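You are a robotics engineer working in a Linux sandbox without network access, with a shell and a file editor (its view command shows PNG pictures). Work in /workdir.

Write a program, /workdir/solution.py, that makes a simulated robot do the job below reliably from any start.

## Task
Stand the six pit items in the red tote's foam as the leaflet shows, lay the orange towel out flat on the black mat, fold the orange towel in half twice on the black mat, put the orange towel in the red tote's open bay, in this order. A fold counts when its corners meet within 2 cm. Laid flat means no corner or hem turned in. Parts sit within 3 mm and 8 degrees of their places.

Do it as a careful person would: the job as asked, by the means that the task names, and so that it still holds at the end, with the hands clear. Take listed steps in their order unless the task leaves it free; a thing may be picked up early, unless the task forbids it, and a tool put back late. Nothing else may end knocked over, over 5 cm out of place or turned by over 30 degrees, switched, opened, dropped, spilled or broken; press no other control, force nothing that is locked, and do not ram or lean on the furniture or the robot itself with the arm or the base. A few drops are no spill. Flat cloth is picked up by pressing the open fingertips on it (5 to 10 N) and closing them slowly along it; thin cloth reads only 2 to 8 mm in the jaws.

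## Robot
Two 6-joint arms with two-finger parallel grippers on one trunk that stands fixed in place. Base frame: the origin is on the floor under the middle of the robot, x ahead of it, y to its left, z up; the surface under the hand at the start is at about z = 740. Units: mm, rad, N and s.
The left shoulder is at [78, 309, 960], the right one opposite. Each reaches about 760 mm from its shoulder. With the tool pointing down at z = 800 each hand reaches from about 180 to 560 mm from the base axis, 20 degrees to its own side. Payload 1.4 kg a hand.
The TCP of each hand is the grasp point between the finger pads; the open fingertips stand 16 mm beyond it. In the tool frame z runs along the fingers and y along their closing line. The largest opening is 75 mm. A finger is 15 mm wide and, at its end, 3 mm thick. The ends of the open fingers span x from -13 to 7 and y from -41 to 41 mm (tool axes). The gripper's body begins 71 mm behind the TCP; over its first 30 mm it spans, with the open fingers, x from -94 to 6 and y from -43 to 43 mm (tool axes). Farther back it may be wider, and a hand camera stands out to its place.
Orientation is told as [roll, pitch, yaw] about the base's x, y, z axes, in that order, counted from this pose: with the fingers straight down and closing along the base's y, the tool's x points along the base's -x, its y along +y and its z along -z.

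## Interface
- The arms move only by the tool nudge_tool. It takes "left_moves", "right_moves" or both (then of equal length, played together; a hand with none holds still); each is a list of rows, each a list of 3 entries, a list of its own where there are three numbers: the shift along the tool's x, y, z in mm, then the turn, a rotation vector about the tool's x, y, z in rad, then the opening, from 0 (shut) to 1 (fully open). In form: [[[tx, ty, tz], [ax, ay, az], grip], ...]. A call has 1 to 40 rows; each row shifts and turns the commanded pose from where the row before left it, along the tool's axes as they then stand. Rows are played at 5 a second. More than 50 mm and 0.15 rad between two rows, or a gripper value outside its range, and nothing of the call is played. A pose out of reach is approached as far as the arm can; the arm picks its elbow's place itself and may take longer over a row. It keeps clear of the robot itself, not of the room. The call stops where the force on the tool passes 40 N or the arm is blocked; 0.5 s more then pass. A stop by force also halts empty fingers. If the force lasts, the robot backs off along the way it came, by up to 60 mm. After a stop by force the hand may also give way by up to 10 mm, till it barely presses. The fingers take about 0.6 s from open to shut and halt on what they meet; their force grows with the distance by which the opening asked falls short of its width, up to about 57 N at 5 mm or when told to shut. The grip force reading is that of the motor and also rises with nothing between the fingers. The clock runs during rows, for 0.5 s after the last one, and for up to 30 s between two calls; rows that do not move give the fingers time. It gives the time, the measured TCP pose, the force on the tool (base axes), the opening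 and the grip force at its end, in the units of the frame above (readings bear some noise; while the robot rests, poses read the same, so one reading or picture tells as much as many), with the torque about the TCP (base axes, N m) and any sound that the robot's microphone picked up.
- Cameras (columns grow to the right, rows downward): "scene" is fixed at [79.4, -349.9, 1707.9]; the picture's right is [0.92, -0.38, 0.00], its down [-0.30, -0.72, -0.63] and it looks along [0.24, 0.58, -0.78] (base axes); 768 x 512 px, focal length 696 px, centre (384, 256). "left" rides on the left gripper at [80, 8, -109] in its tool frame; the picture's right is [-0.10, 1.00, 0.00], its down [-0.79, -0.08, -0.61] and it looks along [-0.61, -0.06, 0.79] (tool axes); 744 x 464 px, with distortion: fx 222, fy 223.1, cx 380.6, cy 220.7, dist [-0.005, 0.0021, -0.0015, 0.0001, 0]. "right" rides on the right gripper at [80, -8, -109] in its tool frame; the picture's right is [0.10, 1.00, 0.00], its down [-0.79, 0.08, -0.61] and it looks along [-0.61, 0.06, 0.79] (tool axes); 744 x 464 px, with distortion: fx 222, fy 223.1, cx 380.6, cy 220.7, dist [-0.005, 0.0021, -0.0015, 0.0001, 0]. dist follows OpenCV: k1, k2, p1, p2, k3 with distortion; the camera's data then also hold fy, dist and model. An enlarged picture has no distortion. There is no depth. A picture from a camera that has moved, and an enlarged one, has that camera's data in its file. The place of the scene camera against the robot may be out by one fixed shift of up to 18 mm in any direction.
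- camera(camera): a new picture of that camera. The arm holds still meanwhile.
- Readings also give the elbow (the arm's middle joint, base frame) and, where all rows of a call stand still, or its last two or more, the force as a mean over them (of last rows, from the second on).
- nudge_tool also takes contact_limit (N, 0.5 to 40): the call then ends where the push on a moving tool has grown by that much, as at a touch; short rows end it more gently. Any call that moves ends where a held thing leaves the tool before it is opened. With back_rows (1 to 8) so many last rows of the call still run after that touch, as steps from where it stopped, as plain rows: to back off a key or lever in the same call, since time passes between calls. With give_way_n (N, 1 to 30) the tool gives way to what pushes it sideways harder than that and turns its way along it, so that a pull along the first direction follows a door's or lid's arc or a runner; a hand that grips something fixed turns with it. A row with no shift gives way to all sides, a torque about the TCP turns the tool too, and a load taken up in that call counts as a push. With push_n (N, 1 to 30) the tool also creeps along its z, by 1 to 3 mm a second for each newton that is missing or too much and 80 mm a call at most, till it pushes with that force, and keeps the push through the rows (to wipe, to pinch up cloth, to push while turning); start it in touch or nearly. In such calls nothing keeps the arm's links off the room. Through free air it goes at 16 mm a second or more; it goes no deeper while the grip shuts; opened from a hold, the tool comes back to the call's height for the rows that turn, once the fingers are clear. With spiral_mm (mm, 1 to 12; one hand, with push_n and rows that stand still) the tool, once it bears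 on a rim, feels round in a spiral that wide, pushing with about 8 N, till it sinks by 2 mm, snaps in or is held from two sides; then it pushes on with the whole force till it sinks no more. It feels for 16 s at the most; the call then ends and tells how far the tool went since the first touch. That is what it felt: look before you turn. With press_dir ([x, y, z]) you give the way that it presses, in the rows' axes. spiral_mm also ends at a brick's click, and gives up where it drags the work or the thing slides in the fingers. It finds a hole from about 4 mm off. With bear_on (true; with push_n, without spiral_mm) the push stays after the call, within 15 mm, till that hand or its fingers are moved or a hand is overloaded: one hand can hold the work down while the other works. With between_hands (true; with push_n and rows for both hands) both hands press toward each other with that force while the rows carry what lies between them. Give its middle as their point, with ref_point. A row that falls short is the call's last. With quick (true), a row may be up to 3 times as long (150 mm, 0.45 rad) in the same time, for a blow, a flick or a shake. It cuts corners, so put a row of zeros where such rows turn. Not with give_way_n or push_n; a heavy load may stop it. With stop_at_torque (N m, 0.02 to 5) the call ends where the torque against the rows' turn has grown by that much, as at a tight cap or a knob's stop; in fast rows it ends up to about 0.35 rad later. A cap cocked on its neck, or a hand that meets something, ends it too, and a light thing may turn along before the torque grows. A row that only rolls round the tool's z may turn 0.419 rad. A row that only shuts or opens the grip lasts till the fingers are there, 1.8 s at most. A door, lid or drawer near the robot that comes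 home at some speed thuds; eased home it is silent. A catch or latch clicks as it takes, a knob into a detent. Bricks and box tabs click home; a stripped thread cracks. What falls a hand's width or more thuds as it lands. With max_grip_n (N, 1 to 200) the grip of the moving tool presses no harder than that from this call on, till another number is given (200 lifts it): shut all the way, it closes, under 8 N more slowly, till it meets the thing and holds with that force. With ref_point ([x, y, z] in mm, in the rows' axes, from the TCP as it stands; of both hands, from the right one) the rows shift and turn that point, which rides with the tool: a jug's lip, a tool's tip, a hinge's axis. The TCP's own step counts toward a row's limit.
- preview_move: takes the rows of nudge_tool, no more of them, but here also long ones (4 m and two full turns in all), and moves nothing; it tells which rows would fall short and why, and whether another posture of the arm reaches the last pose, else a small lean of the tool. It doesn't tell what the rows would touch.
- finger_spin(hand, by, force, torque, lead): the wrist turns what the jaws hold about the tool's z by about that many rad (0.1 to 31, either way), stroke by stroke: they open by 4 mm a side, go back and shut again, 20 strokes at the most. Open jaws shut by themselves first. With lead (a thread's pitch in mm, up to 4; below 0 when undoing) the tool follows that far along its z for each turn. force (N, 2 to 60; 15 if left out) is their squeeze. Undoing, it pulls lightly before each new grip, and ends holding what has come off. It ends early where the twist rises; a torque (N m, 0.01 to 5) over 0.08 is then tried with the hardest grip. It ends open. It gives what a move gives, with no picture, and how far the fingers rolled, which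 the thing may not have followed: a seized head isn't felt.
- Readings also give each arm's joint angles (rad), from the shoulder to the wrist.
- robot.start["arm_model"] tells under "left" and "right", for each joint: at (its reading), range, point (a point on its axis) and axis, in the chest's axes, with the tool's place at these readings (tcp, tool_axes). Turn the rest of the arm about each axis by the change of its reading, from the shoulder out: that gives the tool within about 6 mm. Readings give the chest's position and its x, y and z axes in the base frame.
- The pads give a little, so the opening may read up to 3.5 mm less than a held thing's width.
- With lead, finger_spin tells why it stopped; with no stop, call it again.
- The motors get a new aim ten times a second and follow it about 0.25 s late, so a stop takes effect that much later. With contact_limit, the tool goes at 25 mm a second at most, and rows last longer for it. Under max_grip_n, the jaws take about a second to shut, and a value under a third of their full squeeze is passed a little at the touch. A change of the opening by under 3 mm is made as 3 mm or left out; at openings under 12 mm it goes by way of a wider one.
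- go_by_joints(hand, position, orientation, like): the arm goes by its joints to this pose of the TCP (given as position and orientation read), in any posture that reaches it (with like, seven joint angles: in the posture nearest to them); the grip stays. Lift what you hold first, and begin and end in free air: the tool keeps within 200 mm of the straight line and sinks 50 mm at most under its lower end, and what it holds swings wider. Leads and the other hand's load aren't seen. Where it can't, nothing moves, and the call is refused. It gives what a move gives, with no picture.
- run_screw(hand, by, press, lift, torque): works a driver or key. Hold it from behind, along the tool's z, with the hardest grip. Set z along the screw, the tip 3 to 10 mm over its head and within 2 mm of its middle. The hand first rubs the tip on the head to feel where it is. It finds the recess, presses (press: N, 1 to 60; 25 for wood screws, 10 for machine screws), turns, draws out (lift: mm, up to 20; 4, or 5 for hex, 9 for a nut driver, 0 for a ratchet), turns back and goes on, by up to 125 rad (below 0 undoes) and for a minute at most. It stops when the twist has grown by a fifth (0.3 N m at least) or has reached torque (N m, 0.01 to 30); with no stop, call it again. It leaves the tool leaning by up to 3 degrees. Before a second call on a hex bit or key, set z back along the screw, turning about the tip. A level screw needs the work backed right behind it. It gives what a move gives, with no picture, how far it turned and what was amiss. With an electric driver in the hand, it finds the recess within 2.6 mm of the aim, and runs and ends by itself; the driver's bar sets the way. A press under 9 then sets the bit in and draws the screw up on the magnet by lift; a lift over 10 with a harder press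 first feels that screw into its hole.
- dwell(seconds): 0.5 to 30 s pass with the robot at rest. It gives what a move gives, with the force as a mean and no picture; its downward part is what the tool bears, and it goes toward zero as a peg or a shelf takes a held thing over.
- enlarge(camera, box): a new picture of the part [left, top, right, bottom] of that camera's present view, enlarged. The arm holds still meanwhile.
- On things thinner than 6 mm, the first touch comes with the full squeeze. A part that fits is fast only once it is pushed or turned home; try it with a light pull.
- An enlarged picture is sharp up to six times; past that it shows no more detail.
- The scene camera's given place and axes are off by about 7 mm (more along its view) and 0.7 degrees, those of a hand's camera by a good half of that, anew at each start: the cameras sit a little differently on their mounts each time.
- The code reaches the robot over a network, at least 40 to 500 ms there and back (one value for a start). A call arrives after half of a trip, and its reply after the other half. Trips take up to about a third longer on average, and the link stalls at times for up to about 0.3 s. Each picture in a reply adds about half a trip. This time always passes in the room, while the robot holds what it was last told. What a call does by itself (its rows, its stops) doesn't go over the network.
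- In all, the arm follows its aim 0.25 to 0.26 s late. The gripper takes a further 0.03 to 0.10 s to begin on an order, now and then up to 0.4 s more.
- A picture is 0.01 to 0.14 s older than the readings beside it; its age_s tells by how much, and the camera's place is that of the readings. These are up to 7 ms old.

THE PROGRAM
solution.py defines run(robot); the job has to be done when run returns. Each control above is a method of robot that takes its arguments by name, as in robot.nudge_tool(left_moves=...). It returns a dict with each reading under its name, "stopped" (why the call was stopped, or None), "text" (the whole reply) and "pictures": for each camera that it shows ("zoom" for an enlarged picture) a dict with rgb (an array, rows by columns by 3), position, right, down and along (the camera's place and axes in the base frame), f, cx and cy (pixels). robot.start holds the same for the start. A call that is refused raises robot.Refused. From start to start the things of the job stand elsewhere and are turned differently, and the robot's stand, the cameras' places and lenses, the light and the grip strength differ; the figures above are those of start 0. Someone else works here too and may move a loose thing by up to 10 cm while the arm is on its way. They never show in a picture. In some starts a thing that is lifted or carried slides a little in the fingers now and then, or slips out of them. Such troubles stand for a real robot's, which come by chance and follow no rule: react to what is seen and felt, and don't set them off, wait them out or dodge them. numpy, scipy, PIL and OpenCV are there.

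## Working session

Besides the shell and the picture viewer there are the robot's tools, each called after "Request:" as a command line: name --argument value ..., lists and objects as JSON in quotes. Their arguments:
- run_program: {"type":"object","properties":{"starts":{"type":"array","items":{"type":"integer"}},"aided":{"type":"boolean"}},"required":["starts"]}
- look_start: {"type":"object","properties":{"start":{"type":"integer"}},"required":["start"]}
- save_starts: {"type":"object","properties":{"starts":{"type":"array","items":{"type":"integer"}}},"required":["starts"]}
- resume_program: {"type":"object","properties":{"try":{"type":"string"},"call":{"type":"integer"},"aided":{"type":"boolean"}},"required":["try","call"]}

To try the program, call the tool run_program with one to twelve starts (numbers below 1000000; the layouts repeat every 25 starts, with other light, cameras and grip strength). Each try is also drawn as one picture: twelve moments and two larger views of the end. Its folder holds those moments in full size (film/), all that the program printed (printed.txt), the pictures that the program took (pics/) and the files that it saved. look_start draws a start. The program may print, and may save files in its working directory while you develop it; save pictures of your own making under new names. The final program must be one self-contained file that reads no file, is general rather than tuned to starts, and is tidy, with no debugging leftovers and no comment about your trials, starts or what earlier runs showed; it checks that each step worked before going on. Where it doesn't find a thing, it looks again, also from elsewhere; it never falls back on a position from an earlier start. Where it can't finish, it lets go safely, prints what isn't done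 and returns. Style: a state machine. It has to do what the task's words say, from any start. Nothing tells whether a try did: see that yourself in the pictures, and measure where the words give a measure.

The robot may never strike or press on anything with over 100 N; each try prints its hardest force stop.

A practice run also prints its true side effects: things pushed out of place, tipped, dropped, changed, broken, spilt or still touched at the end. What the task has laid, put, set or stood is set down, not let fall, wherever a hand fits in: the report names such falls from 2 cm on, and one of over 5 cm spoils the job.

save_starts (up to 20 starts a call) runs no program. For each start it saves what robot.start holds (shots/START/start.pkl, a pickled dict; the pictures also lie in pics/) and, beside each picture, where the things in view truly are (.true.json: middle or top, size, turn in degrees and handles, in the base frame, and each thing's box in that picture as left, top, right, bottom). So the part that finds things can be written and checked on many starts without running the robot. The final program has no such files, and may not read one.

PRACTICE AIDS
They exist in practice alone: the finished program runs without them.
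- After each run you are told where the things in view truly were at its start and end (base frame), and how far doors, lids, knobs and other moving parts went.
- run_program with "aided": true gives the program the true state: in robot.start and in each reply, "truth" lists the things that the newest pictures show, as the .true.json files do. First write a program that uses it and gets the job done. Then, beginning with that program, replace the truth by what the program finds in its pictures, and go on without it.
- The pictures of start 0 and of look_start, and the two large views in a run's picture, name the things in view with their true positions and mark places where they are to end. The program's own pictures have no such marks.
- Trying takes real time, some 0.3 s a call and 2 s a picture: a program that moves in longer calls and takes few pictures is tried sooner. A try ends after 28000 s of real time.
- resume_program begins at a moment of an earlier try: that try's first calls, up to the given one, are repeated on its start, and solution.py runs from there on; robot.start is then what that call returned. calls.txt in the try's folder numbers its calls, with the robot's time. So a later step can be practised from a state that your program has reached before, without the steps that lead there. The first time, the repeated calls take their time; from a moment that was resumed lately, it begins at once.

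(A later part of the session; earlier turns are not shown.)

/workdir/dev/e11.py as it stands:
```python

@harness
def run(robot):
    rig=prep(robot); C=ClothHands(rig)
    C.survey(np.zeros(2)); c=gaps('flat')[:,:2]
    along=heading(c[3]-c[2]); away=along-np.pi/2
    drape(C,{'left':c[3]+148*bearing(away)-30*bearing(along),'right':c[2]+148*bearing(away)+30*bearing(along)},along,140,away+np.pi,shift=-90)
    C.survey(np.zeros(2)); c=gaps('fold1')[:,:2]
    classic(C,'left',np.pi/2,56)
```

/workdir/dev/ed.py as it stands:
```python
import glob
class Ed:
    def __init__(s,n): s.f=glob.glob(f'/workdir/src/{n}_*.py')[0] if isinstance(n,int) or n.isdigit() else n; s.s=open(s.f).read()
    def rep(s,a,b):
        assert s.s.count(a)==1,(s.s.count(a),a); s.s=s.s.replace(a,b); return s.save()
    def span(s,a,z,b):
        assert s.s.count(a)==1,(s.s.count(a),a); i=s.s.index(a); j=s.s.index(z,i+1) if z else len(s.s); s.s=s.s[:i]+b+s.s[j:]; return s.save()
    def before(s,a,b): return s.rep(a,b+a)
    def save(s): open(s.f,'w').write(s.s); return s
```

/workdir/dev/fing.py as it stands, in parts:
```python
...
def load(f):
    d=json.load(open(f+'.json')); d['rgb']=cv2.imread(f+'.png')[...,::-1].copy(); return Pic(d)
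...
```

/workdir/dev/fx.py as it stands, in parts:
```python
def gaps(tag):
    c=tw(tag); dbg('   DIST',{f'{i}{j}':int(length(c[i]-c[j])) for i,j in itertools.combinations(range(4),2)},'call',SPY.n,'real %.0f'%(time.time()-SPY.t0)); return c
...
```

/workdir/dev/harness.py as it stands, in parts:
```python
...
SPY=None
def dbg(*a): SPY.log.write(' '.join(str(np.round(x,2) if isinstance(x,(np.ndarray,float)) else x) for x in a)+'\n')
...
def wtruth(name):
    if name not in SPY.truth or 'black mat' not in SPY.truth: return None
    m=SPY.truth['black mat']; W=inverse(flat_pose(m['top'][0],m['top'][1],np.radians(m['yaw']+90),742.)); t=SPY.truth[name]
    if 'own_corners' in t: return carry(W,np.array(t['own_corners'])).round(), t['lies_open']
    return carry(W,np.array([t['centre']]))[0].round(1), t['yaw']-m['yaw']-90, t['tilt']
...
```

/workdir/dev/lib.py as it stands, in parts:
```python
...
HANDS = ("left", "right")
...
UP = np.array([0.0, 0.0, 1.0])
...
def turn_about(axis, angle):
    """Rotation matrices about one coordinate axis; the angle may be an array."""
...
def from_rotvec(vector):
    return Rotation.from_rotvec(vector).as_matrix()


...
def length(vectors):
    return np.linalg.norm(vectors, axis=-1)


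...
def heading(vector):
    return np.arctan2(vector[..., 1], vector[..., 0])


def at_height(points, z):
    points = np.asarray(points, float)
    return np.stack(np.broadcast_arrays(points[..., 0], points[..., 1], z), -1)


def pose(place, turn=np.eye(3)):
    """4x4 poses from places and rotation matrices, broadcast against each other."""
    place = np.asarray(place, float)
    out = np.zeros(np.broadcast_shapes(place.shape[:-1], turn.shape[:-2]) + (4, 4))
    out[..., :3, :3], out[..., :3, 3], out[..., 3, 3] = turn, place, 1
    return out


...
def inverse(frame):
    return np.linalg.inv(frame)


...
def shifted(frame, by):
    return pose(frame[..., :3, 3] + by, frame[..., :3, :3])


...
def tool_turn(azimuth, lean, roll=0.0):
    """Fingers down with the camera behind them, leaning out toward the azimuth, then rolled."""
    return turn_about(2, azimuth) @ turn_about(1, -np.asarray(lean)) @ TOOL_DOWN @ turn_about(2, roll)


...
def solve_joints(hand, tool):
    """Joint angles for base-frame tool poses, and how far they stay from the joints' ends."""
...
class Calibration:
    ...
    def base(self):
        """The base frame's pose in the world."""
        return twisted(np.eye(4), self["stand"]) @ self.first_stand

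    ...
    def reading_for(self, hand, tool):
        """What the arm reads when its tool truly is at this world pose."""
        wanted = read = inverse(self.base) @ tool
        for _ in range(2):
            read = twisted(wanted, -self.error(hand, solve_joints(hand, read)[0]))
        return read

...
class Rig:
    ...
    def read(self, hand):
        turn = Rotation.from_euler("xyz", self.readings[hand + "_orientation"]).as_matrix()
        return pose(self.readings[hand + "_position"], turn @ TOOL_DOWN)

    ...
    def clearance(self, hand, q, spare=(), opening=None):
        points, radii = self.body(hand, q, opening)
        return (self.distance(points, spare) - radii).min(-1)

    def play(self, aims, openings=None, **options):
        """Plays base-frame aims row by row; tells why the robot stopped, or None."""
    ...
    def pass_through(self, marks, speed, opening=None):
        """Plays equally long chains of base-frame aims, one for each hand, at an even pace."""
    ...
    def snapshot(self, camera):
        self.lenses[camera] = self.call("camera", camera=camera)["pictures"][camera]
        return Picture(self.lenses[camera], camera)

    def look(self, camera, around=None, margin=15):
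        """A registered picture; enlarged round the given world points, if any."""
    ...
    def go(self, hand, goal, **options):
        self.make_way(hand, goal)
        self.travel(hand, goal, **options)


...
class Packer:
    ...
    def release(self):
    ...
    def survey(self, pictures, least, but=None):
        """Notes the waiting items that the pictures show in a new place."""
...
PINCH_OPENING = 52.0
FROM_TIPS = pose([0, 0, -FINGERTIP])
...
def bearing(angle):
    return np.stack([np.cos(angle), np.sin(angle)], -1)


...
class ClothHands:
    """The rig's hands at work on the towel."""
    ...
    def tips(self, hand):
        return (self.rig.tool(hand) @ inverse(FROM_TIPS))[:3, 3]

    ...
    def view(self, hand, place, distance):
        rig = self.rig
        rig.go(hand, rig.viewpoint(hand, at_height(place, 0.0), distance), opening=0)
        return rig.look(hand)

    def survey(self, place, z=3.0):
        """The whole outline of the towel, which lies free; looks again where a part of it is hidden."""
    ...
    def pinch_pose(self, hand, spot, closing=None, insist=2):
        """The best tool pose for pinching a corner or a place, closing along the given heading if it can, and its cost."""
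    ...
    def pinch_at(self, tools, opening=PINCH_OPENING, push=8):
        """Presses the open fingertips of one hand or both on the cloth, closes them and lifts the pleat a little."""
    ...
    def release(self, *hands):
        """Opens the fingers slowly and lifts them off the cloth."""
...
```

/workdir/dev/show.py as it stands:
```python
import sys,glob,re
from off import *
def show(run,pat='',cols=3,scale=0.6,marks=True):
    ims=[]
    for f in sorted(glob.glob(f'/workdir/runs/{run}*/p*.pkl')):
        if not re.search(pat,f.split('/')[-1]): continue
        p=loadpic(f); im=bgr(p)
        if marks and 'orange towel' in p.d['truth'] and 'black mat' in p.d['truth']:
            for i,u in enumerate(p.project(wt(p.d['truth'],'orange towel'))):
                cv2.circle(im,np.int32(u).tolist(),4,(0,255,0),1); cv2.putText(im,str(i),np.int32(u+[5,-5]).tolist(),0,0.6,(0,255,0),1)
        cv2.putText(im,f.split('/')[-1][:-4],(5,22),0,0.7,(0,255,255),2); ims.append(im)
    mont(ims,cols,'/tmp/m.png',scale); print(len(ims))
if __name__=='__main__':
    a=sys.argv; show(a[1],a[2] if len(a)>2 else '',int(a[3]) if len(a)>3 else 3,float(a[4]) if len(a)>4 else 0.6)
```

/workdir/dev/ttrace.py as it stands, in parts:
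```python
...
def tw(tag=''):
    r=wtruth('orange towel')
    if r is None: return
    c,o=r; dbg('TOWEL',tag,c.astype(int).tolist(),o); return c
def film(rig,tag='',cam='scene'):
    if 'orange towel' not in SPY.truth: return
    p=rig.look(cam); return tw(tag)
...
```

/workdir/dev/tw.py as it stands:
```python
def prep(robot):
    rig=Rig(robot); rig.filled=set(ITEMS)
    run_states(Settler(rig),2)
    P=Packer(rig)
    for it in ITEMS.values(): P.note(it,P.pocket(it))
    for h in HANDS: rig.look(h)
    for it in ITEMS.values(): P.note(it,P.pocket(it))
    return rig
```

View /tmp/m.png

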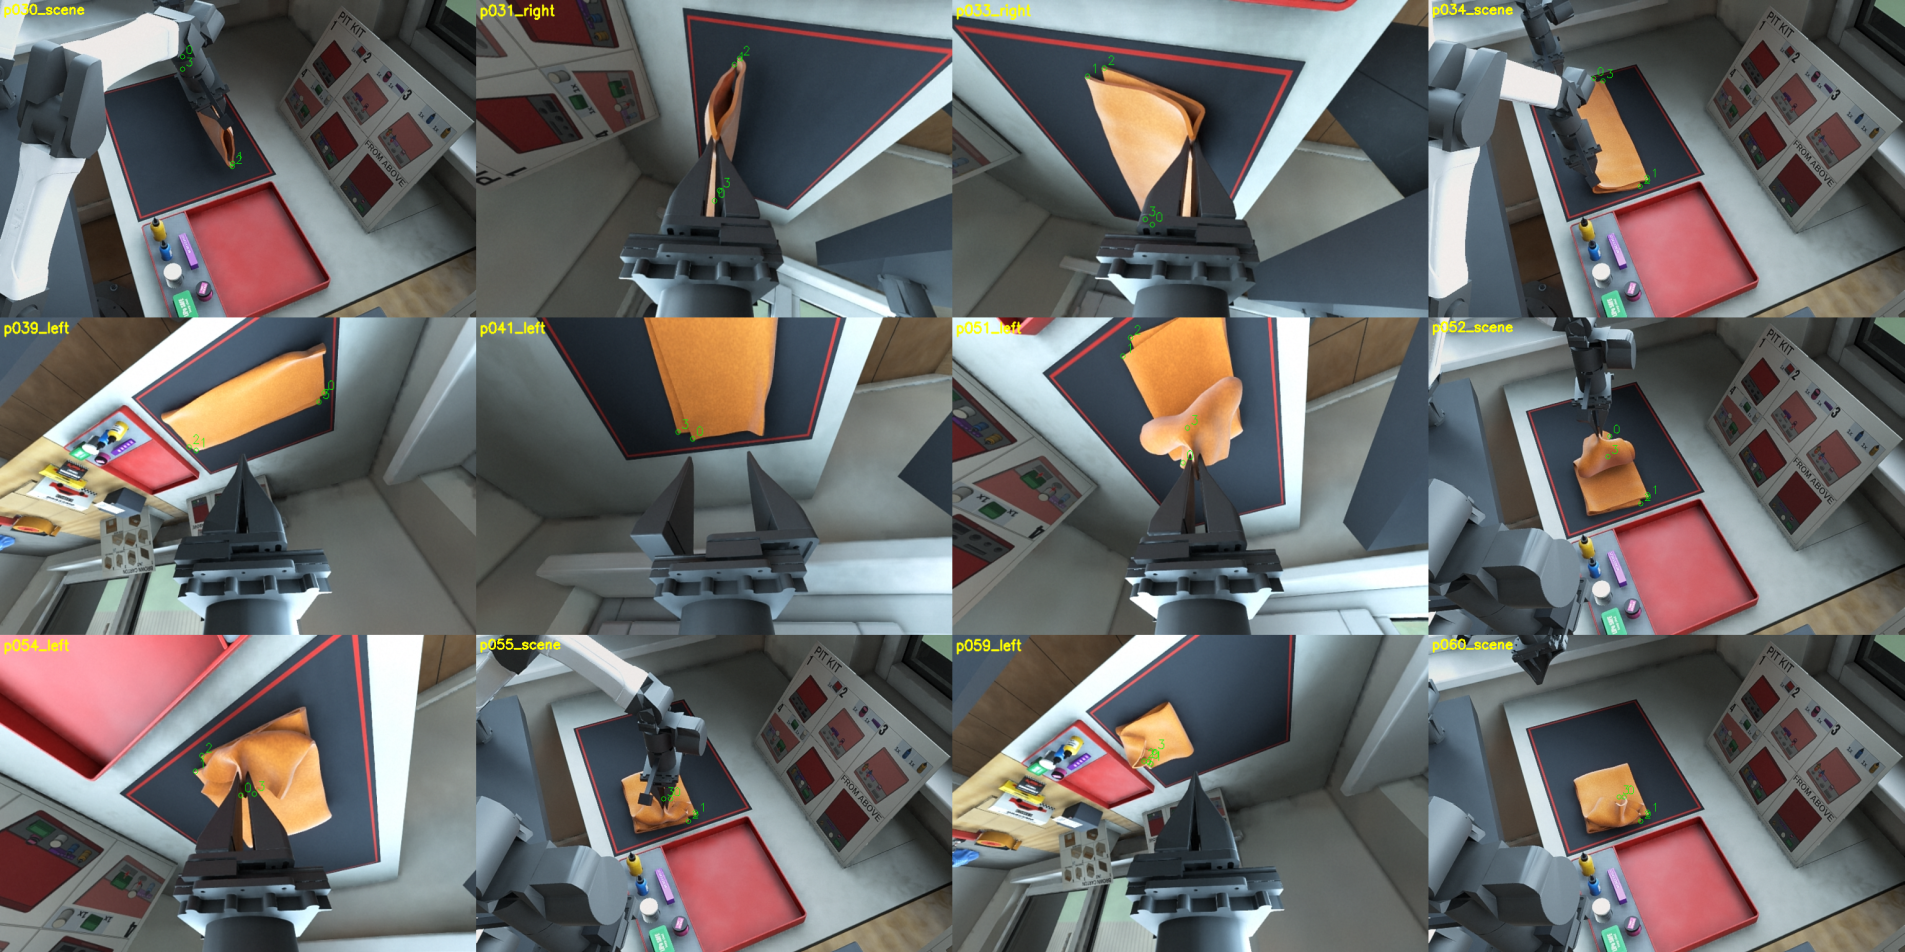

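```bash
cd /workdir/dev
python3 - <<'E'
s=open('fx.py').read()
s+='''
def rigid(C,tools,toward,steps,speed=12):
    rig=C.rig; aims={}
    axis=at_height(bearing(toward+np.pi/2),0.)
    for h,T in tools.items():
        p=(T@inverse(FROM_TIPS))[:2,3]
        ts=[pose(at_height(p+s*bearing(toward),z),from_rotvec(axis*np.radians(t))@T[:3,:3])@FROM_TIPS for s,z,t in steps]
        aims[h]=[rig.calibration.reading_for(h,t) for t in ts]
        q,m=solve_joints(h,np.array(aims[h])); cl=rig.clearance(h,q,('towel',),5)
        if m.min()<0.03 or cl.min()<0: dbg('   !!',h,steps,m.round(2),cl.round()); return False
    rig.pass_through(aims,speed); return True
def grab(C,places,closing,opening=52,**k):
    rig=C.rig; tools={}
    for h,p in places.items():
        tools[h],cost=C.pinch_pose(h,p,closing,insist=10); rig.go(h,shifted(tools[h],80*UP),opening=opening); rig.look(h)
    C.pinch_at(tools,opening,**k); return tools
def shear(rig,tag,toward,order):
    rig.snapshot('scene'); c=wtruth('orange towel')[0]; c=c[list(order)]
    dbg('   SHEAR',tag,'len',(-(c[:,:2]-c[0,:2])@bearing(toward)).round(),'side',((c[:,:2]-c[0,:2])@bearing(toward+np.pi/2)).round(),'z',c[:,2],'at',c[0,:2],'call',SPY.n)
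'''
open('fx.py','w').write(s)
open('e11.py','w').write('''
@harness
def run(robot):
    rig=prep(robot); C=ClothHands(rig)
    c=gaps('flat')[:,:2]
    along=heading(c[3]-c[2]); away=along-np.pi/2; to=away+np.pi
    tools=grab(C,{'left':c[3]+138*bearing(away)-30*bearing(along),'right':c[2]+138*bearing(away)+30*bearing(along)},away)
    for t in (0,35):
        for st in ([(-40,110,15),(-150,150,35)],[(-130,110,35),(-100,90,max(t,20))],[(-70,72,max(t,10))],[(-40,55,t)],[(-20,30,t)],[(20,30,t*0.7)],[(25,12,t*0.7)]):
            if rigid(C,tools,to,st): shear(rig,st[-1],to,(3,0,2,1))
    for st in ([(-40,110,15),(-150,150,35)],[(-130,110,35),(-100,90,35),(-70,72,35),(-30,65,35)]):
        if rigid(C,tools,to,st): shear(rig,st[-1],to,(3,0,2,1))
    film(rig,'','right')
    C.release(*HANDS)
    C.survey(np.zeros(2)); c=gaps('fold1')[:,:2]
''')
E
python3 build.py tw.py ttrace.py fx.py e11.py; python3 - <<'E'
from lib import *
for r in (250,300,350,400,450,500,550,600):
    o=[]
    for z in (25,60,150):
        L=np.radians(np.arange(-80,110,2)); T=pose(np.array([60+r,300,742+z]),tool_turn(0,L))@FROM_TIPS
        m=solve_joints('left',T)[1]>0.05
        R=turn_about(0,L)@tool_turn(0,0); m2=solve_joints('left',pose(np.array([60+r,300,742+z]),R)@FROM_TIPS)[1]>0.05
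        o.append((z,np.degrees(L[m][[0,-1]]).round().tolist() if m.any() else None,np.degrees(L[m2][[0,-1]]).round().tolist() if m2.any() else None))
    print(r,o)
E
```

```text
250 [(25, [-44.0, 26.0], [-76.0, 76.0]), (60, [-42.0, 30.0], [-74.0, 74.0]), (150, [-26.0, 46.0], [-62.0, 62.0])]
300 [(25, [-36.0, 38.0], [-72.0, 72.0]), (60, [-32.0, 40.0], [-70.0, 70.0]), (150, [-20.0, 52.0], [-58.0, 58.0])]
350 [(25, [-26.0, 50.0], [-66.0, 66.0]), (60, [-24.0, 50.0], [-64.0, 64.0]), (150, [-12.0, 60.0], [-54.0, 54.0])]
400 [(25, [-18.0, 66.0], [-60.0, 60.0]), (60, [-14.0, 66.0], [-58.0, 58.0]), (150, [-6.0, 70.0], [-42.0, 42.0])]
450 [(25, [-8.0, 72.0], [-46.0, 46.0]), (60, [-6.0, 74.0], [-44.0, 44.0]), (150, [2.0, 84.0], None)]
500 [(25, [4.0, 76.0], None), (60, [6.0, 80.0], None), (150, [12.0, 88.0], None)]
550 [(25, [16.0, 82.0], None), (60, [16.0, 84.0], None), (150, [22.0, 92.0], None)]
600 [(25, [26.0, 88.0], None), (60, [28.0, 90.0], None), (150, [32.0, 98.0], None)]
```

Request:
resume_program --try "028_start2" --call 372 --aided true

```text
start 2: the program ran to its end; ended at 922 s after 62 calls; force stops 0; side effects: none; picture: runs/034_start2/film.png
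truly, at the start (base frame, mm): yellow oil bottle middle [331.0, 49.0, 781.0], turned -98.0 degrees; blue cleaner bottle middle [533.0, 77.0, 778.0], turned 140.0 degrees; clear wheel tube middle [435.0, 94.0, 766.0], turned -50.0 degrees; green battery tin middle [536.0, 157.0, 759.0], turned -40.0 degrees; purple step gauge middle [372.0, 60.0, 756.0], turned -88.0 degrees; pink grease pot middle [284.0, -58.0, 759.0], turned 54.0 degrees; orange towel middle [460.0, 268.0, 768.0], its own corners [[373.0, 310.0, 745.0], [477.0, 198.0, 745.0], [396.0, 250.0, 769.0], [551.0, 367.0, 746.0]], 22% lying open; black mat top [435.0, 160.0, 742.0], turned -90.0 degrees; red tote's open bay top [471.0, -230.0, 744.0], turned -90.0 degrees; red tote middle [425.0, -230.0, 754.0], turned -90.0 degrees
truly, at the end (base frame, mm): yellow oil bottle middle [303.0, -137.0, 793.0], turned -127.0 degrees; blue cleaner bottle middle [303.0, -187.0, 790.0], turned 108.0 degrees; clear wheel tube middle [302.0, -241.0, 778.0], turned -66.0 degrees; green battery tin middle [303.0, -307.0, 771.0], turned 90.0 degrees; purple step gauge middle [345.0, -194.0, 768.0], turned -90.0 degrees; pink grease pot middle [344.0, -288.0, 771.0], turned 54.0 degrees; orange towel middle [474.0, 158.0, 749.0], its own corners [[543.0, 357.0, 754.0], [533.0, -40.0, 750.0], [522.0, -43.0, 745.0], [538.0, 355.0, 745.0]], 53% lying open; black mat top [435.0, 160.0, 742.0], turned -90.0 degrees; red tote's open bay top [469.0, -229.0, 744.0], turned -90.0 degrees; black motor box middle [340.0, -470.0, 758.0], turned 7.0 degrees; yellow wheel box middle [348.0, -545.0, 755.0], turned -4.0 degrees; red tote middle [423.0, -229.0, 754.0], turned -90.0 degrees; shipping label middle [508.0, -505.0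, 815.0], turned -90.0 degrees; white shell box middle [395.0, -630.0, 774.0], turned 0.0 degrees; pit kit leaflet middle [797.0, -78.0, 873.0], turned -89.0 degrees; label feeder middle [546.0, -505.0, 777.0], turned -90.0 degrees
real 425 s
```

```bash
cd /workdir/dev; ./T 034 | grep -v "TOWEL \["| tail -n +4; python3 show.py 034_start2 'p0[3-9]' 4 0.7
```

```text
TOWEL flat [[110,166,5],[108,-191,3],[-165,-193,3],[-156,206,3]] 0.99
 DIST {'01': 357,'02': 452,'03': 268,'12': 273,'13': 476,'23': 399} call 7 real 24
 PINCH left [-19 173] closing 179.0 lean -0.0 width 5.5 tips [-25 170 19]
 PINCH right [ -26 -166] closing 179.0 lean -0.0 width 3.7 tips [ -27 -171 9]
 SHEAR (-150,150,35) len [ 0 14 -3 2] side [ 0 -2 395 391] z [35 38 36 38] at [129 200] call 23
 SHEAR (-100,90,20) len [ 0 8 5 14] side [ 0 -2 397 394] z [ 3 10 3 4] at [115 200] call 25
 SHEAR (-70,72,10) len [ 0 7 4 14] side [ 0 -2 397 394] z [ 3 12 3 7] at [116 200] call 27
 SHEAR (-40,55,0) len [ 0 6 -4 5] side [ 0 -1 397 394] z [ 3 12 3 8] at [111 200] call 29
 SHEAR (-20,30,0) len [ 0 6 -0 10] side [ 0 -1 398 394] z [ 3 12 3 8] at [107 199] call 31
 SHEAR (20,30,0.0) len [ 0 6 -3 7] side [ 0 -1 397 394] z [ 3 13 3 8] at [ 70 198] call 33
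 SHEAR (25,12,0.0) len [ 0 6 -5 5] side [ 0 -1 397 394] z [ 3 13 3 8] at [ 70 198] call 35
 SHEAR (-150,150,35) len [ 0 12 -1 5] side [ 0 -3 395 389] z [30 35 37 38] at [127 199] call 37
 SHEAR (-100,90,35) len [ 0 5 9 23] side [ 0 -2 398 395] z [ 3 11 3 8] at [123 200] call 39
 SHEAR (-70,72,35) len [ 0 5 8 22] side [ 0 -1 398 395] z [ 3 11 3 8] at [123 200] call 41
 SHEAR (-40,55,35) len [ 0 5 -7 4] side [ 0 -2 397 395] z [ 3 11 3 8] at [120 196] call 43
 SHEAR (-20,30,35) len [ 0 5 -11 -0] side [ 0 -1 398 395] z [ 3 12 3 8] at [113 197] call 45
 SHEAR (20,30,24.5) len [ 0 5 -8 4] side [ 0 -2 397 395] z [ 3 12 3 8] at [ 73 195] call 47
 SHEAR (25,12,24.5) len [ 0 4 -11 -0] side [ 0 -2 397 395] z [ 3 12 3 8] at [ 74 195] call 49
 SHEAR (-150,150,35) len [ 0 15 -1 5] side [ 0 -4 394 387] z [30 34 36 36] at [124 198] call 51
 SHEAR (-30,65,35) len [ 0 7 -7 4] side [ 0 -1 398 396] z [ 3 11 3 8] at [103 197] call 53
TOWEL before release [[110,198,11],[98,-199,8],[87,-201,3],[103,197,3]] 0.45
 swept l [ 13 172 168] [ 15 173 171] lean 24 w48.0 r [ -0 -170 164] [ 1 -170 172] lean 18 w47.5
 SPREAD area 0.51 open 66 (-12,201 a86 b1) (116,200 a93 b1) (102,-206 a100 b2)
 SPREAD area 0.49 open 0 (-12,201 a86 b1) (113,200 a93 b1) (100,-206 a96 b1)
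TOWEL fold1 [[108,197,12],[98,-200,8],[87,-203,3],[103,195,3]] 0.53
 DIST {'01': 397,'02': 400,'03': 10,'12': 12,'13': 395,'23': 398} call 62 real 425
4
```

```bash
cd /workdir/dev
cat > e_.py <<'E'
from ed import Ed
e=Ed(45)
e.rep("opening=PINCH_OPENING, push=8):","opening=PINCH_OPENING, push=8, squeeze=200):")
e.rep("press_dir=down.tolist(), max_grip_n=200)","press_dir=down.tolist(), max_grip_n=squeeze)")
E
python3 e_.py
cat >> fx.py <<'E'
def fold2(robot,opening,squeeze,side,tilt,push=8,zend=45):
    rig=prep(robot); C=ClothHands(rig); h='left'
    c=gaps('strip')[:,:2]; along=heading(c[0]+c[3]-c[1]-c[2])
    p=c.mean(0)-side*bearing(along-np.pi/2)
    tools=grab(C,{h:p},along,opening,squeeze=squeeze,push=push); to=along
    rigid(C,tools,to,[(0,120,0),(0,190,0)] ,20) or rigid(C,{h:shifted(tools[h],np.array([-80,30,0]))},to,[(0,150,0),(0,225,0)],20)
    order=(0,3,2,1)
    shear(rig,'lifted',to,order)
    yaw=np.pi-along; to=np.pi
    tools={h:pose([0,40,0],turn_about(2,yaw)@tools[h][:3,:3])@FROM_TIPS}
    for st in ([(-130,215,tilt)],[(-130,185,tilt),(-80,140,tilt)],[(-20,100,tilt*0.7),(50,zend,30)]):
        if rigid(C,tools,to,st): shear(rig,st[-1],to,order)
        film(rig,'',h)
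    C.release(h); shear(rig,'END',to,order); C.view(h,np.array([30,40.]),220); gaps('fold2')
E
cat > X <<'E'
#!/bin/bash
cd /workdir/dev; printf "@harness\ndef run(robot):\n    $1\n" > e12.py; python3 build.py tw.py ttrace.py fx.py e12.py
E
chmod +x X; ./X "fold2(robot,56,4,50,65)"
```

```text
(no output)
```

Request:
resume_program --try "034_start2" --call 434 --aided true

```text
start 2: the program ran to its end; ended at 978 s after 31 calls; force stops 0; side effects: none; picture: runs/035_start2/film.png
truly, at the start (base frame, mm): yellow oil bottle middle [331.0, 49.0, 781.0], turned -98.0 degrees; blue cleaner bottle middle [533.0, 77.0, 778.0], turned 140.0 degrees; clear wheel tube middle [435.0, 94.0, 766.0], turned -50.0 degrees; green battery tin middle [536.0, 157.0, 759.0], turned -40.0 degrees; purple step gauge middle [372.0, 60.0, 756.0], turned -88.0 degrees; pink grease pot middle [284.0, -58.0, 759.0], turned 54.0 degrees; orange towel middle [460.0, 268.0, 768.0], its own corners [[373.0, 310.0, 745.0], [477.0, 198.0, 745.0], [396.0, 250.0, 769.0], [551.0, 367.0, 746.0]], 22% lying open; black mat top [435.0, 160.0, 742.0], turned -90.0 degrees; red tote's open bay top [471.0, -230.0, 744.0], turned -90.0 degrees; red tote middle [425.0, -230.0, 754.0], turned -90.0 degrees
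truly, at the end (base frame, mm): yellow oil bottle middle [303.0, -137.0, 793.0], turned -127.0 degrees; blue cleaner bottle middle [303.0, -187.0, 790.0], turned 108.0 degrees; clear wheel tube middle [302.0, -241.0, 778.0], turned -66.0 degrees; green battery tin middle [303.0, -307.0, 771.0], turned 90.0 degrees; purple step gauge middle [345.0, -194.0, 768.0], turned -90.0 degrees; pink grease pot middle [344.0, -288.0, 771.0], turned 54.0 degrees; orange towel middle [469.0, 195.0, 756.0], its own corners [[544.0, 274.0, 745.0], [563.0, 263.0, 760.0], [575.0, 247.0, 753.0], [567.0, 251.0, 749.0]], 28% lying open; black mat top [435.0, 160.0, 742.0], turned -90.0 degrees; red tote's open bay top [469.0, -229.0, 744.0], turned -90.0 degrees; black motor box middle [340.0, -470.0, 758.0], turned 7.0 degrees; yellow wheel box middle [348.0, -545.0, 755.0], turned -4.0 degrees; red tote middle [423.0, -229.0, 754.0], turned -90.0 degrees; shipping label middle [508.0, -505.0, 815.0], turned -90.0 degrees; white shell box middle [395.0, -630.0, 774.0], turned 0.0 degrees; pit kit leaflet middle [797.0, -78.0, 873.0], turned -89.0 degrees; label feeder middle [546.0, -505.0, 777.0], turned -90.0 degrees
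real 142 s
```

```bash
cd /workdir/dev; ./X "fold2(robot,72,200,35,65)"
```

```text
(no output)
```

Request:
resume_program --try "034_start2" --call 434 --aided true

```text
start 2: the program ran to its end; ended at 981 s after 30 calls; force stops 0; side effects: none; picture: runs/036_start2/film.png
truly, at the start (base frame, mm): yellow oil bottle middle [331.0, 49.0, 781.0], turned -98.0 degrees; blue cleaner bottle middle [533.0, 77.0, 778.0], turned 140.0 degrees; clear wheel tube middle [435.0, 94.0, 766.0], turned -50.0 degrees; green battery tin middle [536.0, 157.0, 759.0], turned -40.0 degrees; purple step gauge middle [372.0, 60.0, 756.0], turned -88.0 degrees; pink grease pot middle [284.0, -58.0, 759.0], turned 54.0 degrees; orange towel middle [460.0, 268.0, 768.0], its own corners [[373.0, 310.0, 745.0], [477.0, 198.0, 745.0], [396.0, 250.0, 769.0], [551.0, 367.0, 746.0]], 22% lying open; black mat top [435.0, 160.0, 742.0], turned -90.0 degrees; red tote's open bay top [471.0, -230.0, 744.0], turned -90.0 degrees; red tote middle [425.0, -230.0, 754.0], turned -90.0 degrees
truly, at the end (base frame, mm): yellow oil bottle middle [303.0, -137.0, 793.0], turned -127.0 degrees; blue cleaner bottle middle [303.0, -187.0, 790.0], turned 108.0 degrees; clear wheel tube middle [302.0, -241.0, 778.0], turned -66.0 degrees; green battery tin middle [303.0, -307.0, 771.0], turned 90.0 degrees; purple step gauge middle [345.0, -194.0, 768.0], turned -90.0 degrees; pink grease pot middle [344.0, -288.0, 771.0], turned 54.0 degrees; orange towel middle [457.0, 192.0, 758.0], its own corners [[523.0, 271.0, 745.0], [543.0, 257.0, 760.0], [576.0, 239.0, 745.0], [540.0, 254.0, 750.0]], 27% lying open; black mat top [435.0, 160.0, 742.0], turned -90.0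 degrees; red tote's open bay top [469.0, -229.0, 744.0], turned -90.0 degrees; black motor box middle [340.0, -470.0, 758.0], turned 7.0 degrees; yellow wheel box middle [348.0, -545.0, 755.0], turned -4.0 degrees; red tote middle [423.0, -229.0, 754.0], turned -90.0 degrees; shipping label middle [508.0, -505.0, 815.0], turned -90.0 degrees; white shell box middle [395.0, -630.0, 774.0], turned 0.0 degrees; pit kit leaflet middle [797.0, -78.0, 873.0], turned -89.0 degrees; label feeder middle [546.0, -505.0, 777.0], turned -90.0 degrees
real 139 s
```

```bash
cd /workdir/dev; ./T '03[56]' | grep -v "TOWEL\|STATE\|swept"; python3 show.py '03[56]_start2' 'p0(1[5-9]|[2-9])' 5 0.52
```

```text
== /workdir/runs/035_start2/log.txt
 DIST {'01': 397,'02': 400,'03': 10,'12': 12,'13': 395,'23': 398} call 7 real 24
 PINCH left [49 -1] closing 88.0 lean -0.0 width 13.6 tips [45 -1 9]
 !! left [(0,120,0),(0,190,0)] [ 0.17 -0.3 ] [58 58]
 SHEAR lifted len [ 0 17 40 48] side [ 0 21 29 21] z [64 43 43 52] at [56 57] call 16
 SHEAR (-130,215,65) len [ 0 34 67 69] side [ 0 9 8 -6] z [42 30 34 55] at [ 95 103] call 18
 SHEAR (-80,140,65) len [ 0 51 64 54] side [ 0 4 8 -6] z [ 3 5 9 21] at [98 97] call 21
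 SHEAR (50,45,30) len [ 0 22 31 19] side [ 0 23 27 11] z [ 3 7 11 18] at [109 114] call 24
 SHEAR END len [ 0 23 31 19] side [ 0 23 27 11] z [ 3 7 11 18] at [109 114] call 29
 DIST {'01': 26,'02': 41,'03': 32,'12': 21,'13': 16,'23': 9} call 31 real 142
== /workdir/runs/036_start2/log.txt
 DIST {'01': 397,'02': 400,'03': 10,'12': 12,'13': 395,'23': 398} call 7 real 21
 PINCH left [64 -2] closing 88.0 lean -0.0 width 8.1 tips [60 -2 8]
 !! left [(0,120,0),(0,190,0)] [ 0.06 -0.39] [58 58]
 !! left [(0,150,0),(0,225,0)] [0.32 0.01] [58 58]
 SHEAR lifted len [ 0 0 334 326] side [ 0 4 9 -3] z [12 3 3 9] at [120 159] call 15
 SHEAR (-130,215,65) len [ 0 22 56 48] side [ 0 7 15 4] z [37 37 18 60] at [115 98] call 17
 SHEAR (-80,140,65) len [ 0 24 68 33] side [ 0 8 10 7] z [ 3 5 1 11] at [107 95] call 20
 SHEAR (50,45,30) len [ 0 17 53 21] side [ 0 17 32 14] z [ 3 8 3 18] at [ 90 110] call 23
 SHEAR END len [ 0 17 53 20] side [ 0 17 32 14] z [ 3 8 3 18] at [ 88 111] call 28
 DIST {'01': 28,'02': 61,'03': 24,'12': 40,'13': 10,'23': 39} call 30 real 139
10
```

View /tmp/m.png

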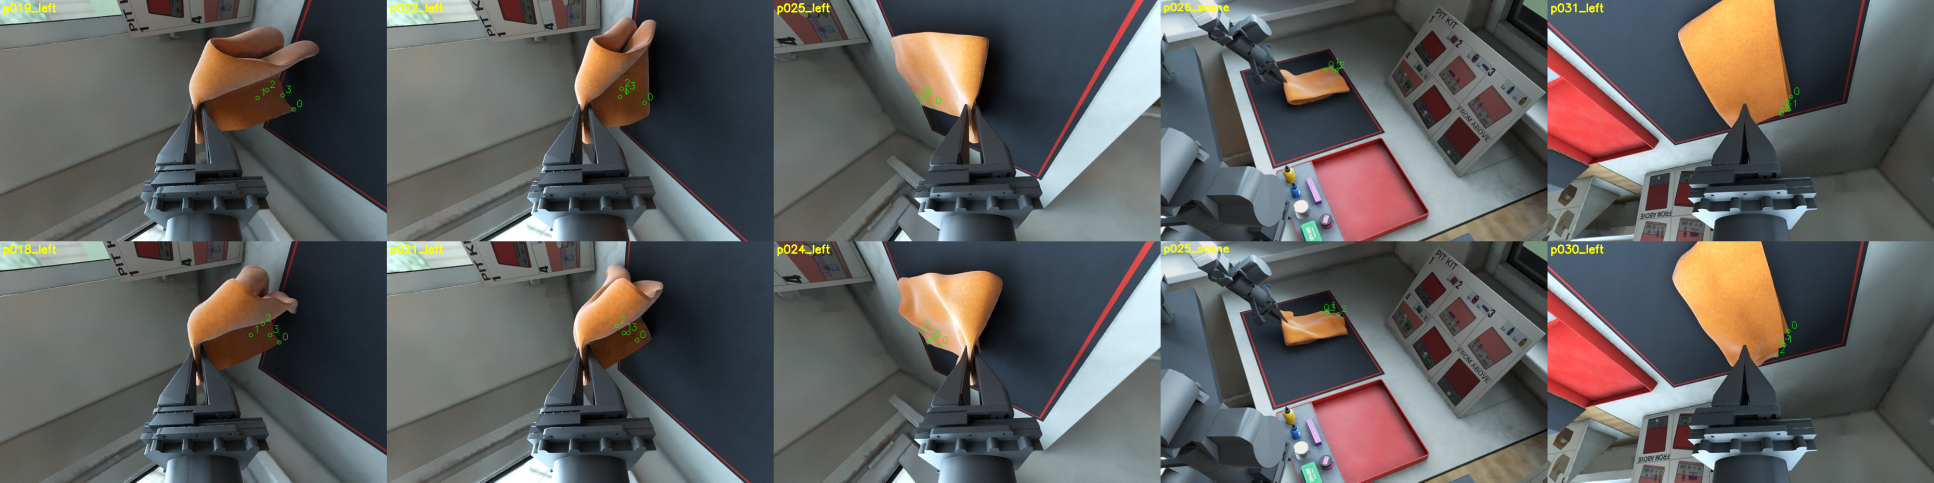

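```bash
cd /workdir/dev; cat >> fx.py <<'E'
def over(robot,opening,inset,squeeze,zend,back,side=55,tilt=0):
    rig=prep(robot); C=ClothHands(rig); h='left'
    c=gaps('strip')[:,:2]; a,b=(c[1]+c[2])/2,(c[0]+c[3])/2; to=heading(b-a); d=bearing(to); n=bearing(to+np.pi/2)
    a,b=b,a; to+=np.pi; d=-d; order=(2,1,0,3)
    p=a+side*n+inset*d
    tool=pose(at_height(p,0.),tool_turn(to+np.pi/2,0.42))@FROM_TIPS
    rig.go(h,shifted(tool,80*UP),opening=opening); rig.look(h); tools={h:tool}; C.pinch_at(tools,opening,squeeze=squeeze)
    E=length(b-a)-inset-back
    rigid(C,tools,to,[(5,50,0),(50,120,0),(130,160,0),(200,125,-15)],15); shear(rig,'mid',to,order); film(rig,'',h)
    c=tw()[:,:2]; b2=(c[1]+c[2])/2; E+=(b2-b)@d; tools={h:shifted(tool,at_height(n*((b2-b)@n),0.))}
    rigid(C,tools,to,[(E-25,zend+40,tilt),(E,zend,tilt)]); shear(rig,'laid',to,order); film(rig,'',h)
    dbg('tips',C.tips(h).round(),'target',b2)
    D=at_height(d,0.)@rig.calibration.base[:3,:3]
    rig.play({h:[shifted(rig.aim[h],s*D+z*UP) for s,z in ((3,0),(8,0),(14,2),(22,6),(30,20),(35,40),(35,60))]},{h:(14,28,42,56,70,70,70)}); rig.load[h]=None
    shear(rig,'END',to,order); C.view(h,b2-60*d,220); gaps('fold2'); film(rig)
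E
./X "over(robot,52,40,200,28,60)"
```

```text
(no output)
```

Request:
resume_program --try "034_start2" --call 434 --aided true

```text
start 2: the program ran to its end; ended at 971 s after 26 calls; force stops 0; side effects: none; picture: runs/037_start2/film.png
truly, at the start (base frame, mm): yellow oil bottle middle [331.0, 49.0, 781.0], turned -98.0 degrees; blue cleaner bottle middle [533.0, 77.0, 778.0], turned 140.0 degrees; clear wheel tube middle [435.0, 94.0, 766.0], turned -50.0 degrees; green battery tin middle [536.0, 157.0, 759.0], turned -40.0 degrees; purple step gauge middle [372.0, 60.0, 756.0], turned -88.0 degrees; pink grease pot middle [284.0, -58.0, 759.0], turned 54.0 degrees; orange towel middle [460.0, 268.0, 768.0], its own corners [[373.0, 310.0, 745.0], [477.0, 198.0, 745.0], [396.0, 250.0, 769.0], [551.0, 367.0, 746.0]], 22% lying open; black mat top [435.0, 160.0, 742.0], turned -90.0 degrees; red tote's open bay top [471.0, -230.0, 744.0], turned -90.0 degrees; red tote middle [425.0, -230.0, 754.0], turned -90.0 degrees
truly, at the end (base frame, mm): yellow oil bottle middle [303.0, -137.0, 793.0], turned -127.0 degrees; blue cleaner bottle middle [303.0, -187.0, 790.0], turned 108.0 degrees; clear wheel tube middle [302.0, -241.0, 778.0], turned -66.0 degrees; green battery tin middle [303.0, -307.0, 771.0], turned 90.0 degrees; purple step gauge middle [345.0, -194.0, 768.0], turned -90.0 degrees; pink grease pot middle [344.0, -288.0, 771.0], turned 54.0 degrees; orange towel middle [470.0, 82.0, 758.0], its own corners [[536.0, 68.0, 778.0], [536.0, -13.0, 751.0], [525.0, -19.0, 745.0], [526.0, 70.0, 768.0]], 25% lying open; black mat top [435.0, 160.0, 742.0], turned -90.0 degrees; red tote's open bay top [469.0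, -229.0, 744.0], turned -90.0 degrees; black motor box middle [340.0, -470.0, 758.0], turned 7.0 degrees; pit kit leaflet middle [797.0, -78.0, 873.0], turned -89.0 degrees; yellow wheel box middle [348.0, -545.0, 755.0], turned -4.0 degrees; red tote middle [423.0, -229.0, 754.0], turned -90.0 degrees; shipping label middle [508.0, -505.0, 815.0], turned -90.0 degrees; white shell box middle [395.0, -630.0, 774.0], turned 0.0 degrees; label feeder middle [546.0, -505.0, 777.0], turned -90.0 degrees
real 147 s
```

```bash
cd /workdir/dev; ./X "over(robot,50,20,200,28,40)"
```

```text
(no output)
```

Request:
resume_program --try "034_start2" --call 434 --aided true

```text
start 2: the program ran to its end; ended at 969 s after 25 calls; force stops 0; side effects: none; picture: runs/038_start2/film.png
truly, at the start (base frame, mm): yellow oil bottle middle [331.0, 49.0, 781.0], turned -98.0 degrees; blue cleaner bottle middle [533.0, 77.0, 778.0], turned 140.0 degrees; clear wheel tube middle [435.0, 94.0, 766.0], turned -50.0 degrees; green battery tin middle [536.0, 157.0, 759.0], turned -40.0 degrees; purple step gauge middle [372.0, 60.0, 756.0], turned -88.0 degrees; pink grease pot middle [284.0, -58.0, 759.0], turned 54.0 degrees; orange towel middle [460.0, 268.0, 768.0], its own corners [[373.0, 310.0, 745.0], [477.0, 198.0, 745.0], [396.0, 250.0, 769.0], [551.0, 367.0, 746.0]], 22% lying open; black mat top [435.0, 160.0, 742.0], turned -90.0 degrees; red tote's open bay top [471.0, -230.0, 744.0], turned -90.0 degrees; red tote middle [425.0, -230.0, 754.0], turned -90.0 degrees
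truly, at the end (base frame, mm): yellow oil bottle middle [303.0, -137.0, 793.0], turned -127.0 degrees; blue cleaner bottle middle [303.0, -187.0, 790.0], turned 108.0 degrees; clear wheel tube middle [302.0, -241.0, 778.0], turned -66.0 degrees; green battery tin middle [303.0, -307.0, 771.0], turned 90.0 degrees; purple step gauge middle [345.0, -194.0, 768.0], turned -90.0 degrees; pink grease pot middle [344.0, -288.0, 771.0], turned 54.0 degrees; orange towel middle [477.0, 102.0, 755.0], its own corners [[530.0, -12.0, 761.0], [536.0, -18.0, 751.0], [526.0, -21.0, 745.0], [466.0, 209.0, 775.0]], 30% lying open; black mat top [435.0, 160.0, 742.0], turned -90.0 degrees; red tote's open bay top [469.0, -229.0, 744.0], turned -90.0 degrees; black motor box middle [340.0, -470.0, 758.0], turned 7.0 degrees; pit kit leaflet middle [797.0, -78.0, 873.0], turned -89.0 degrees; red tote middle [423.0, -229.0, 754.0], turned -90.0 degrees; yellow wheel box middle [348.0, -545.0, 755.0], turned -4.0 degrees; shipping label middle [508.0, -505.0, 815.0], turned -90.0 degrees; white shell box middle [395.0, -630.0, 774.0], turned 0.0 degrees; label feeder middle [546.0, -505.0, 777.0], turned -90.0 degrees
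real 143 s
```

```bash
cd /workdir/dev; ./T '03[78]' | grep -v "TOWEL\|STATE\|swept"; python3 show.py '03[78]_start2' 'p0(1[5-9]|[2-9])' 4 0.65
```

```text
== /workdir/runs/037_start2/log.txt
 DIST {'01': 397,'02': 400,'03': 10,'12': 12,'13': 395,'23': 398} call 7 real 19
 PINCH left [ 49 158] closing 88.0 lean 24.0 width 7.7 tips [ 49 157 16]
 SHEAR mid len [ 0 6 174 164] side [ 0 11 -1 -5] z [ 3 9 133 116] at [ 90 -179] call 17
 SHEAR laid len [ 0 6 92 91] side [ 0 11 2 -5] z [ 3 9 37 26] at [ 90 -179] call 20
tips [ 42 -111 37] target [ 95.5 -176 ]
 SHEAR END len [ 0 6 87 89] side [ 0 11 8 -2] z [ 3 9 36 26] at [ 90 -179] call 23
 DIST {'01': 85,'02': 93,'03': 14,'12': 13,'13': 85,'23': 91} call 25 real 144
== /workdir/runs/038_start2/log.txt
 DIST {'01': 397,'02': 400,'03': 10,'12': 12,'13': 395,'23': 398} call 7 real 29
 PINCH left [ 50 178] closing 88.0 lean 24.0 width 4.0 tips [ 48 173 18]
 SHEAR mid len [ 0 4 199 282] side [ 0 10 -11 -92] z [ 3 9 123 3] at [ 91 -181] call 16
 SHEAR laid len [ 0 4 74 231] side [ 0 10 -0 -68] z [ 3 9 26 33] at [ 91 -181] call 19
tips [ 45 -131 32] target [ 96 -179]
 SHEAR END len [ 0 3 9 228] side [ 0 10 4 -67] z [ 3 9 19 33] at [ 91 -181] call 22
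 DIST {'01': 13,'02': 18,'03': 230,'12': 12,'13': 238,'23': 239} call 24 real 139
8
```

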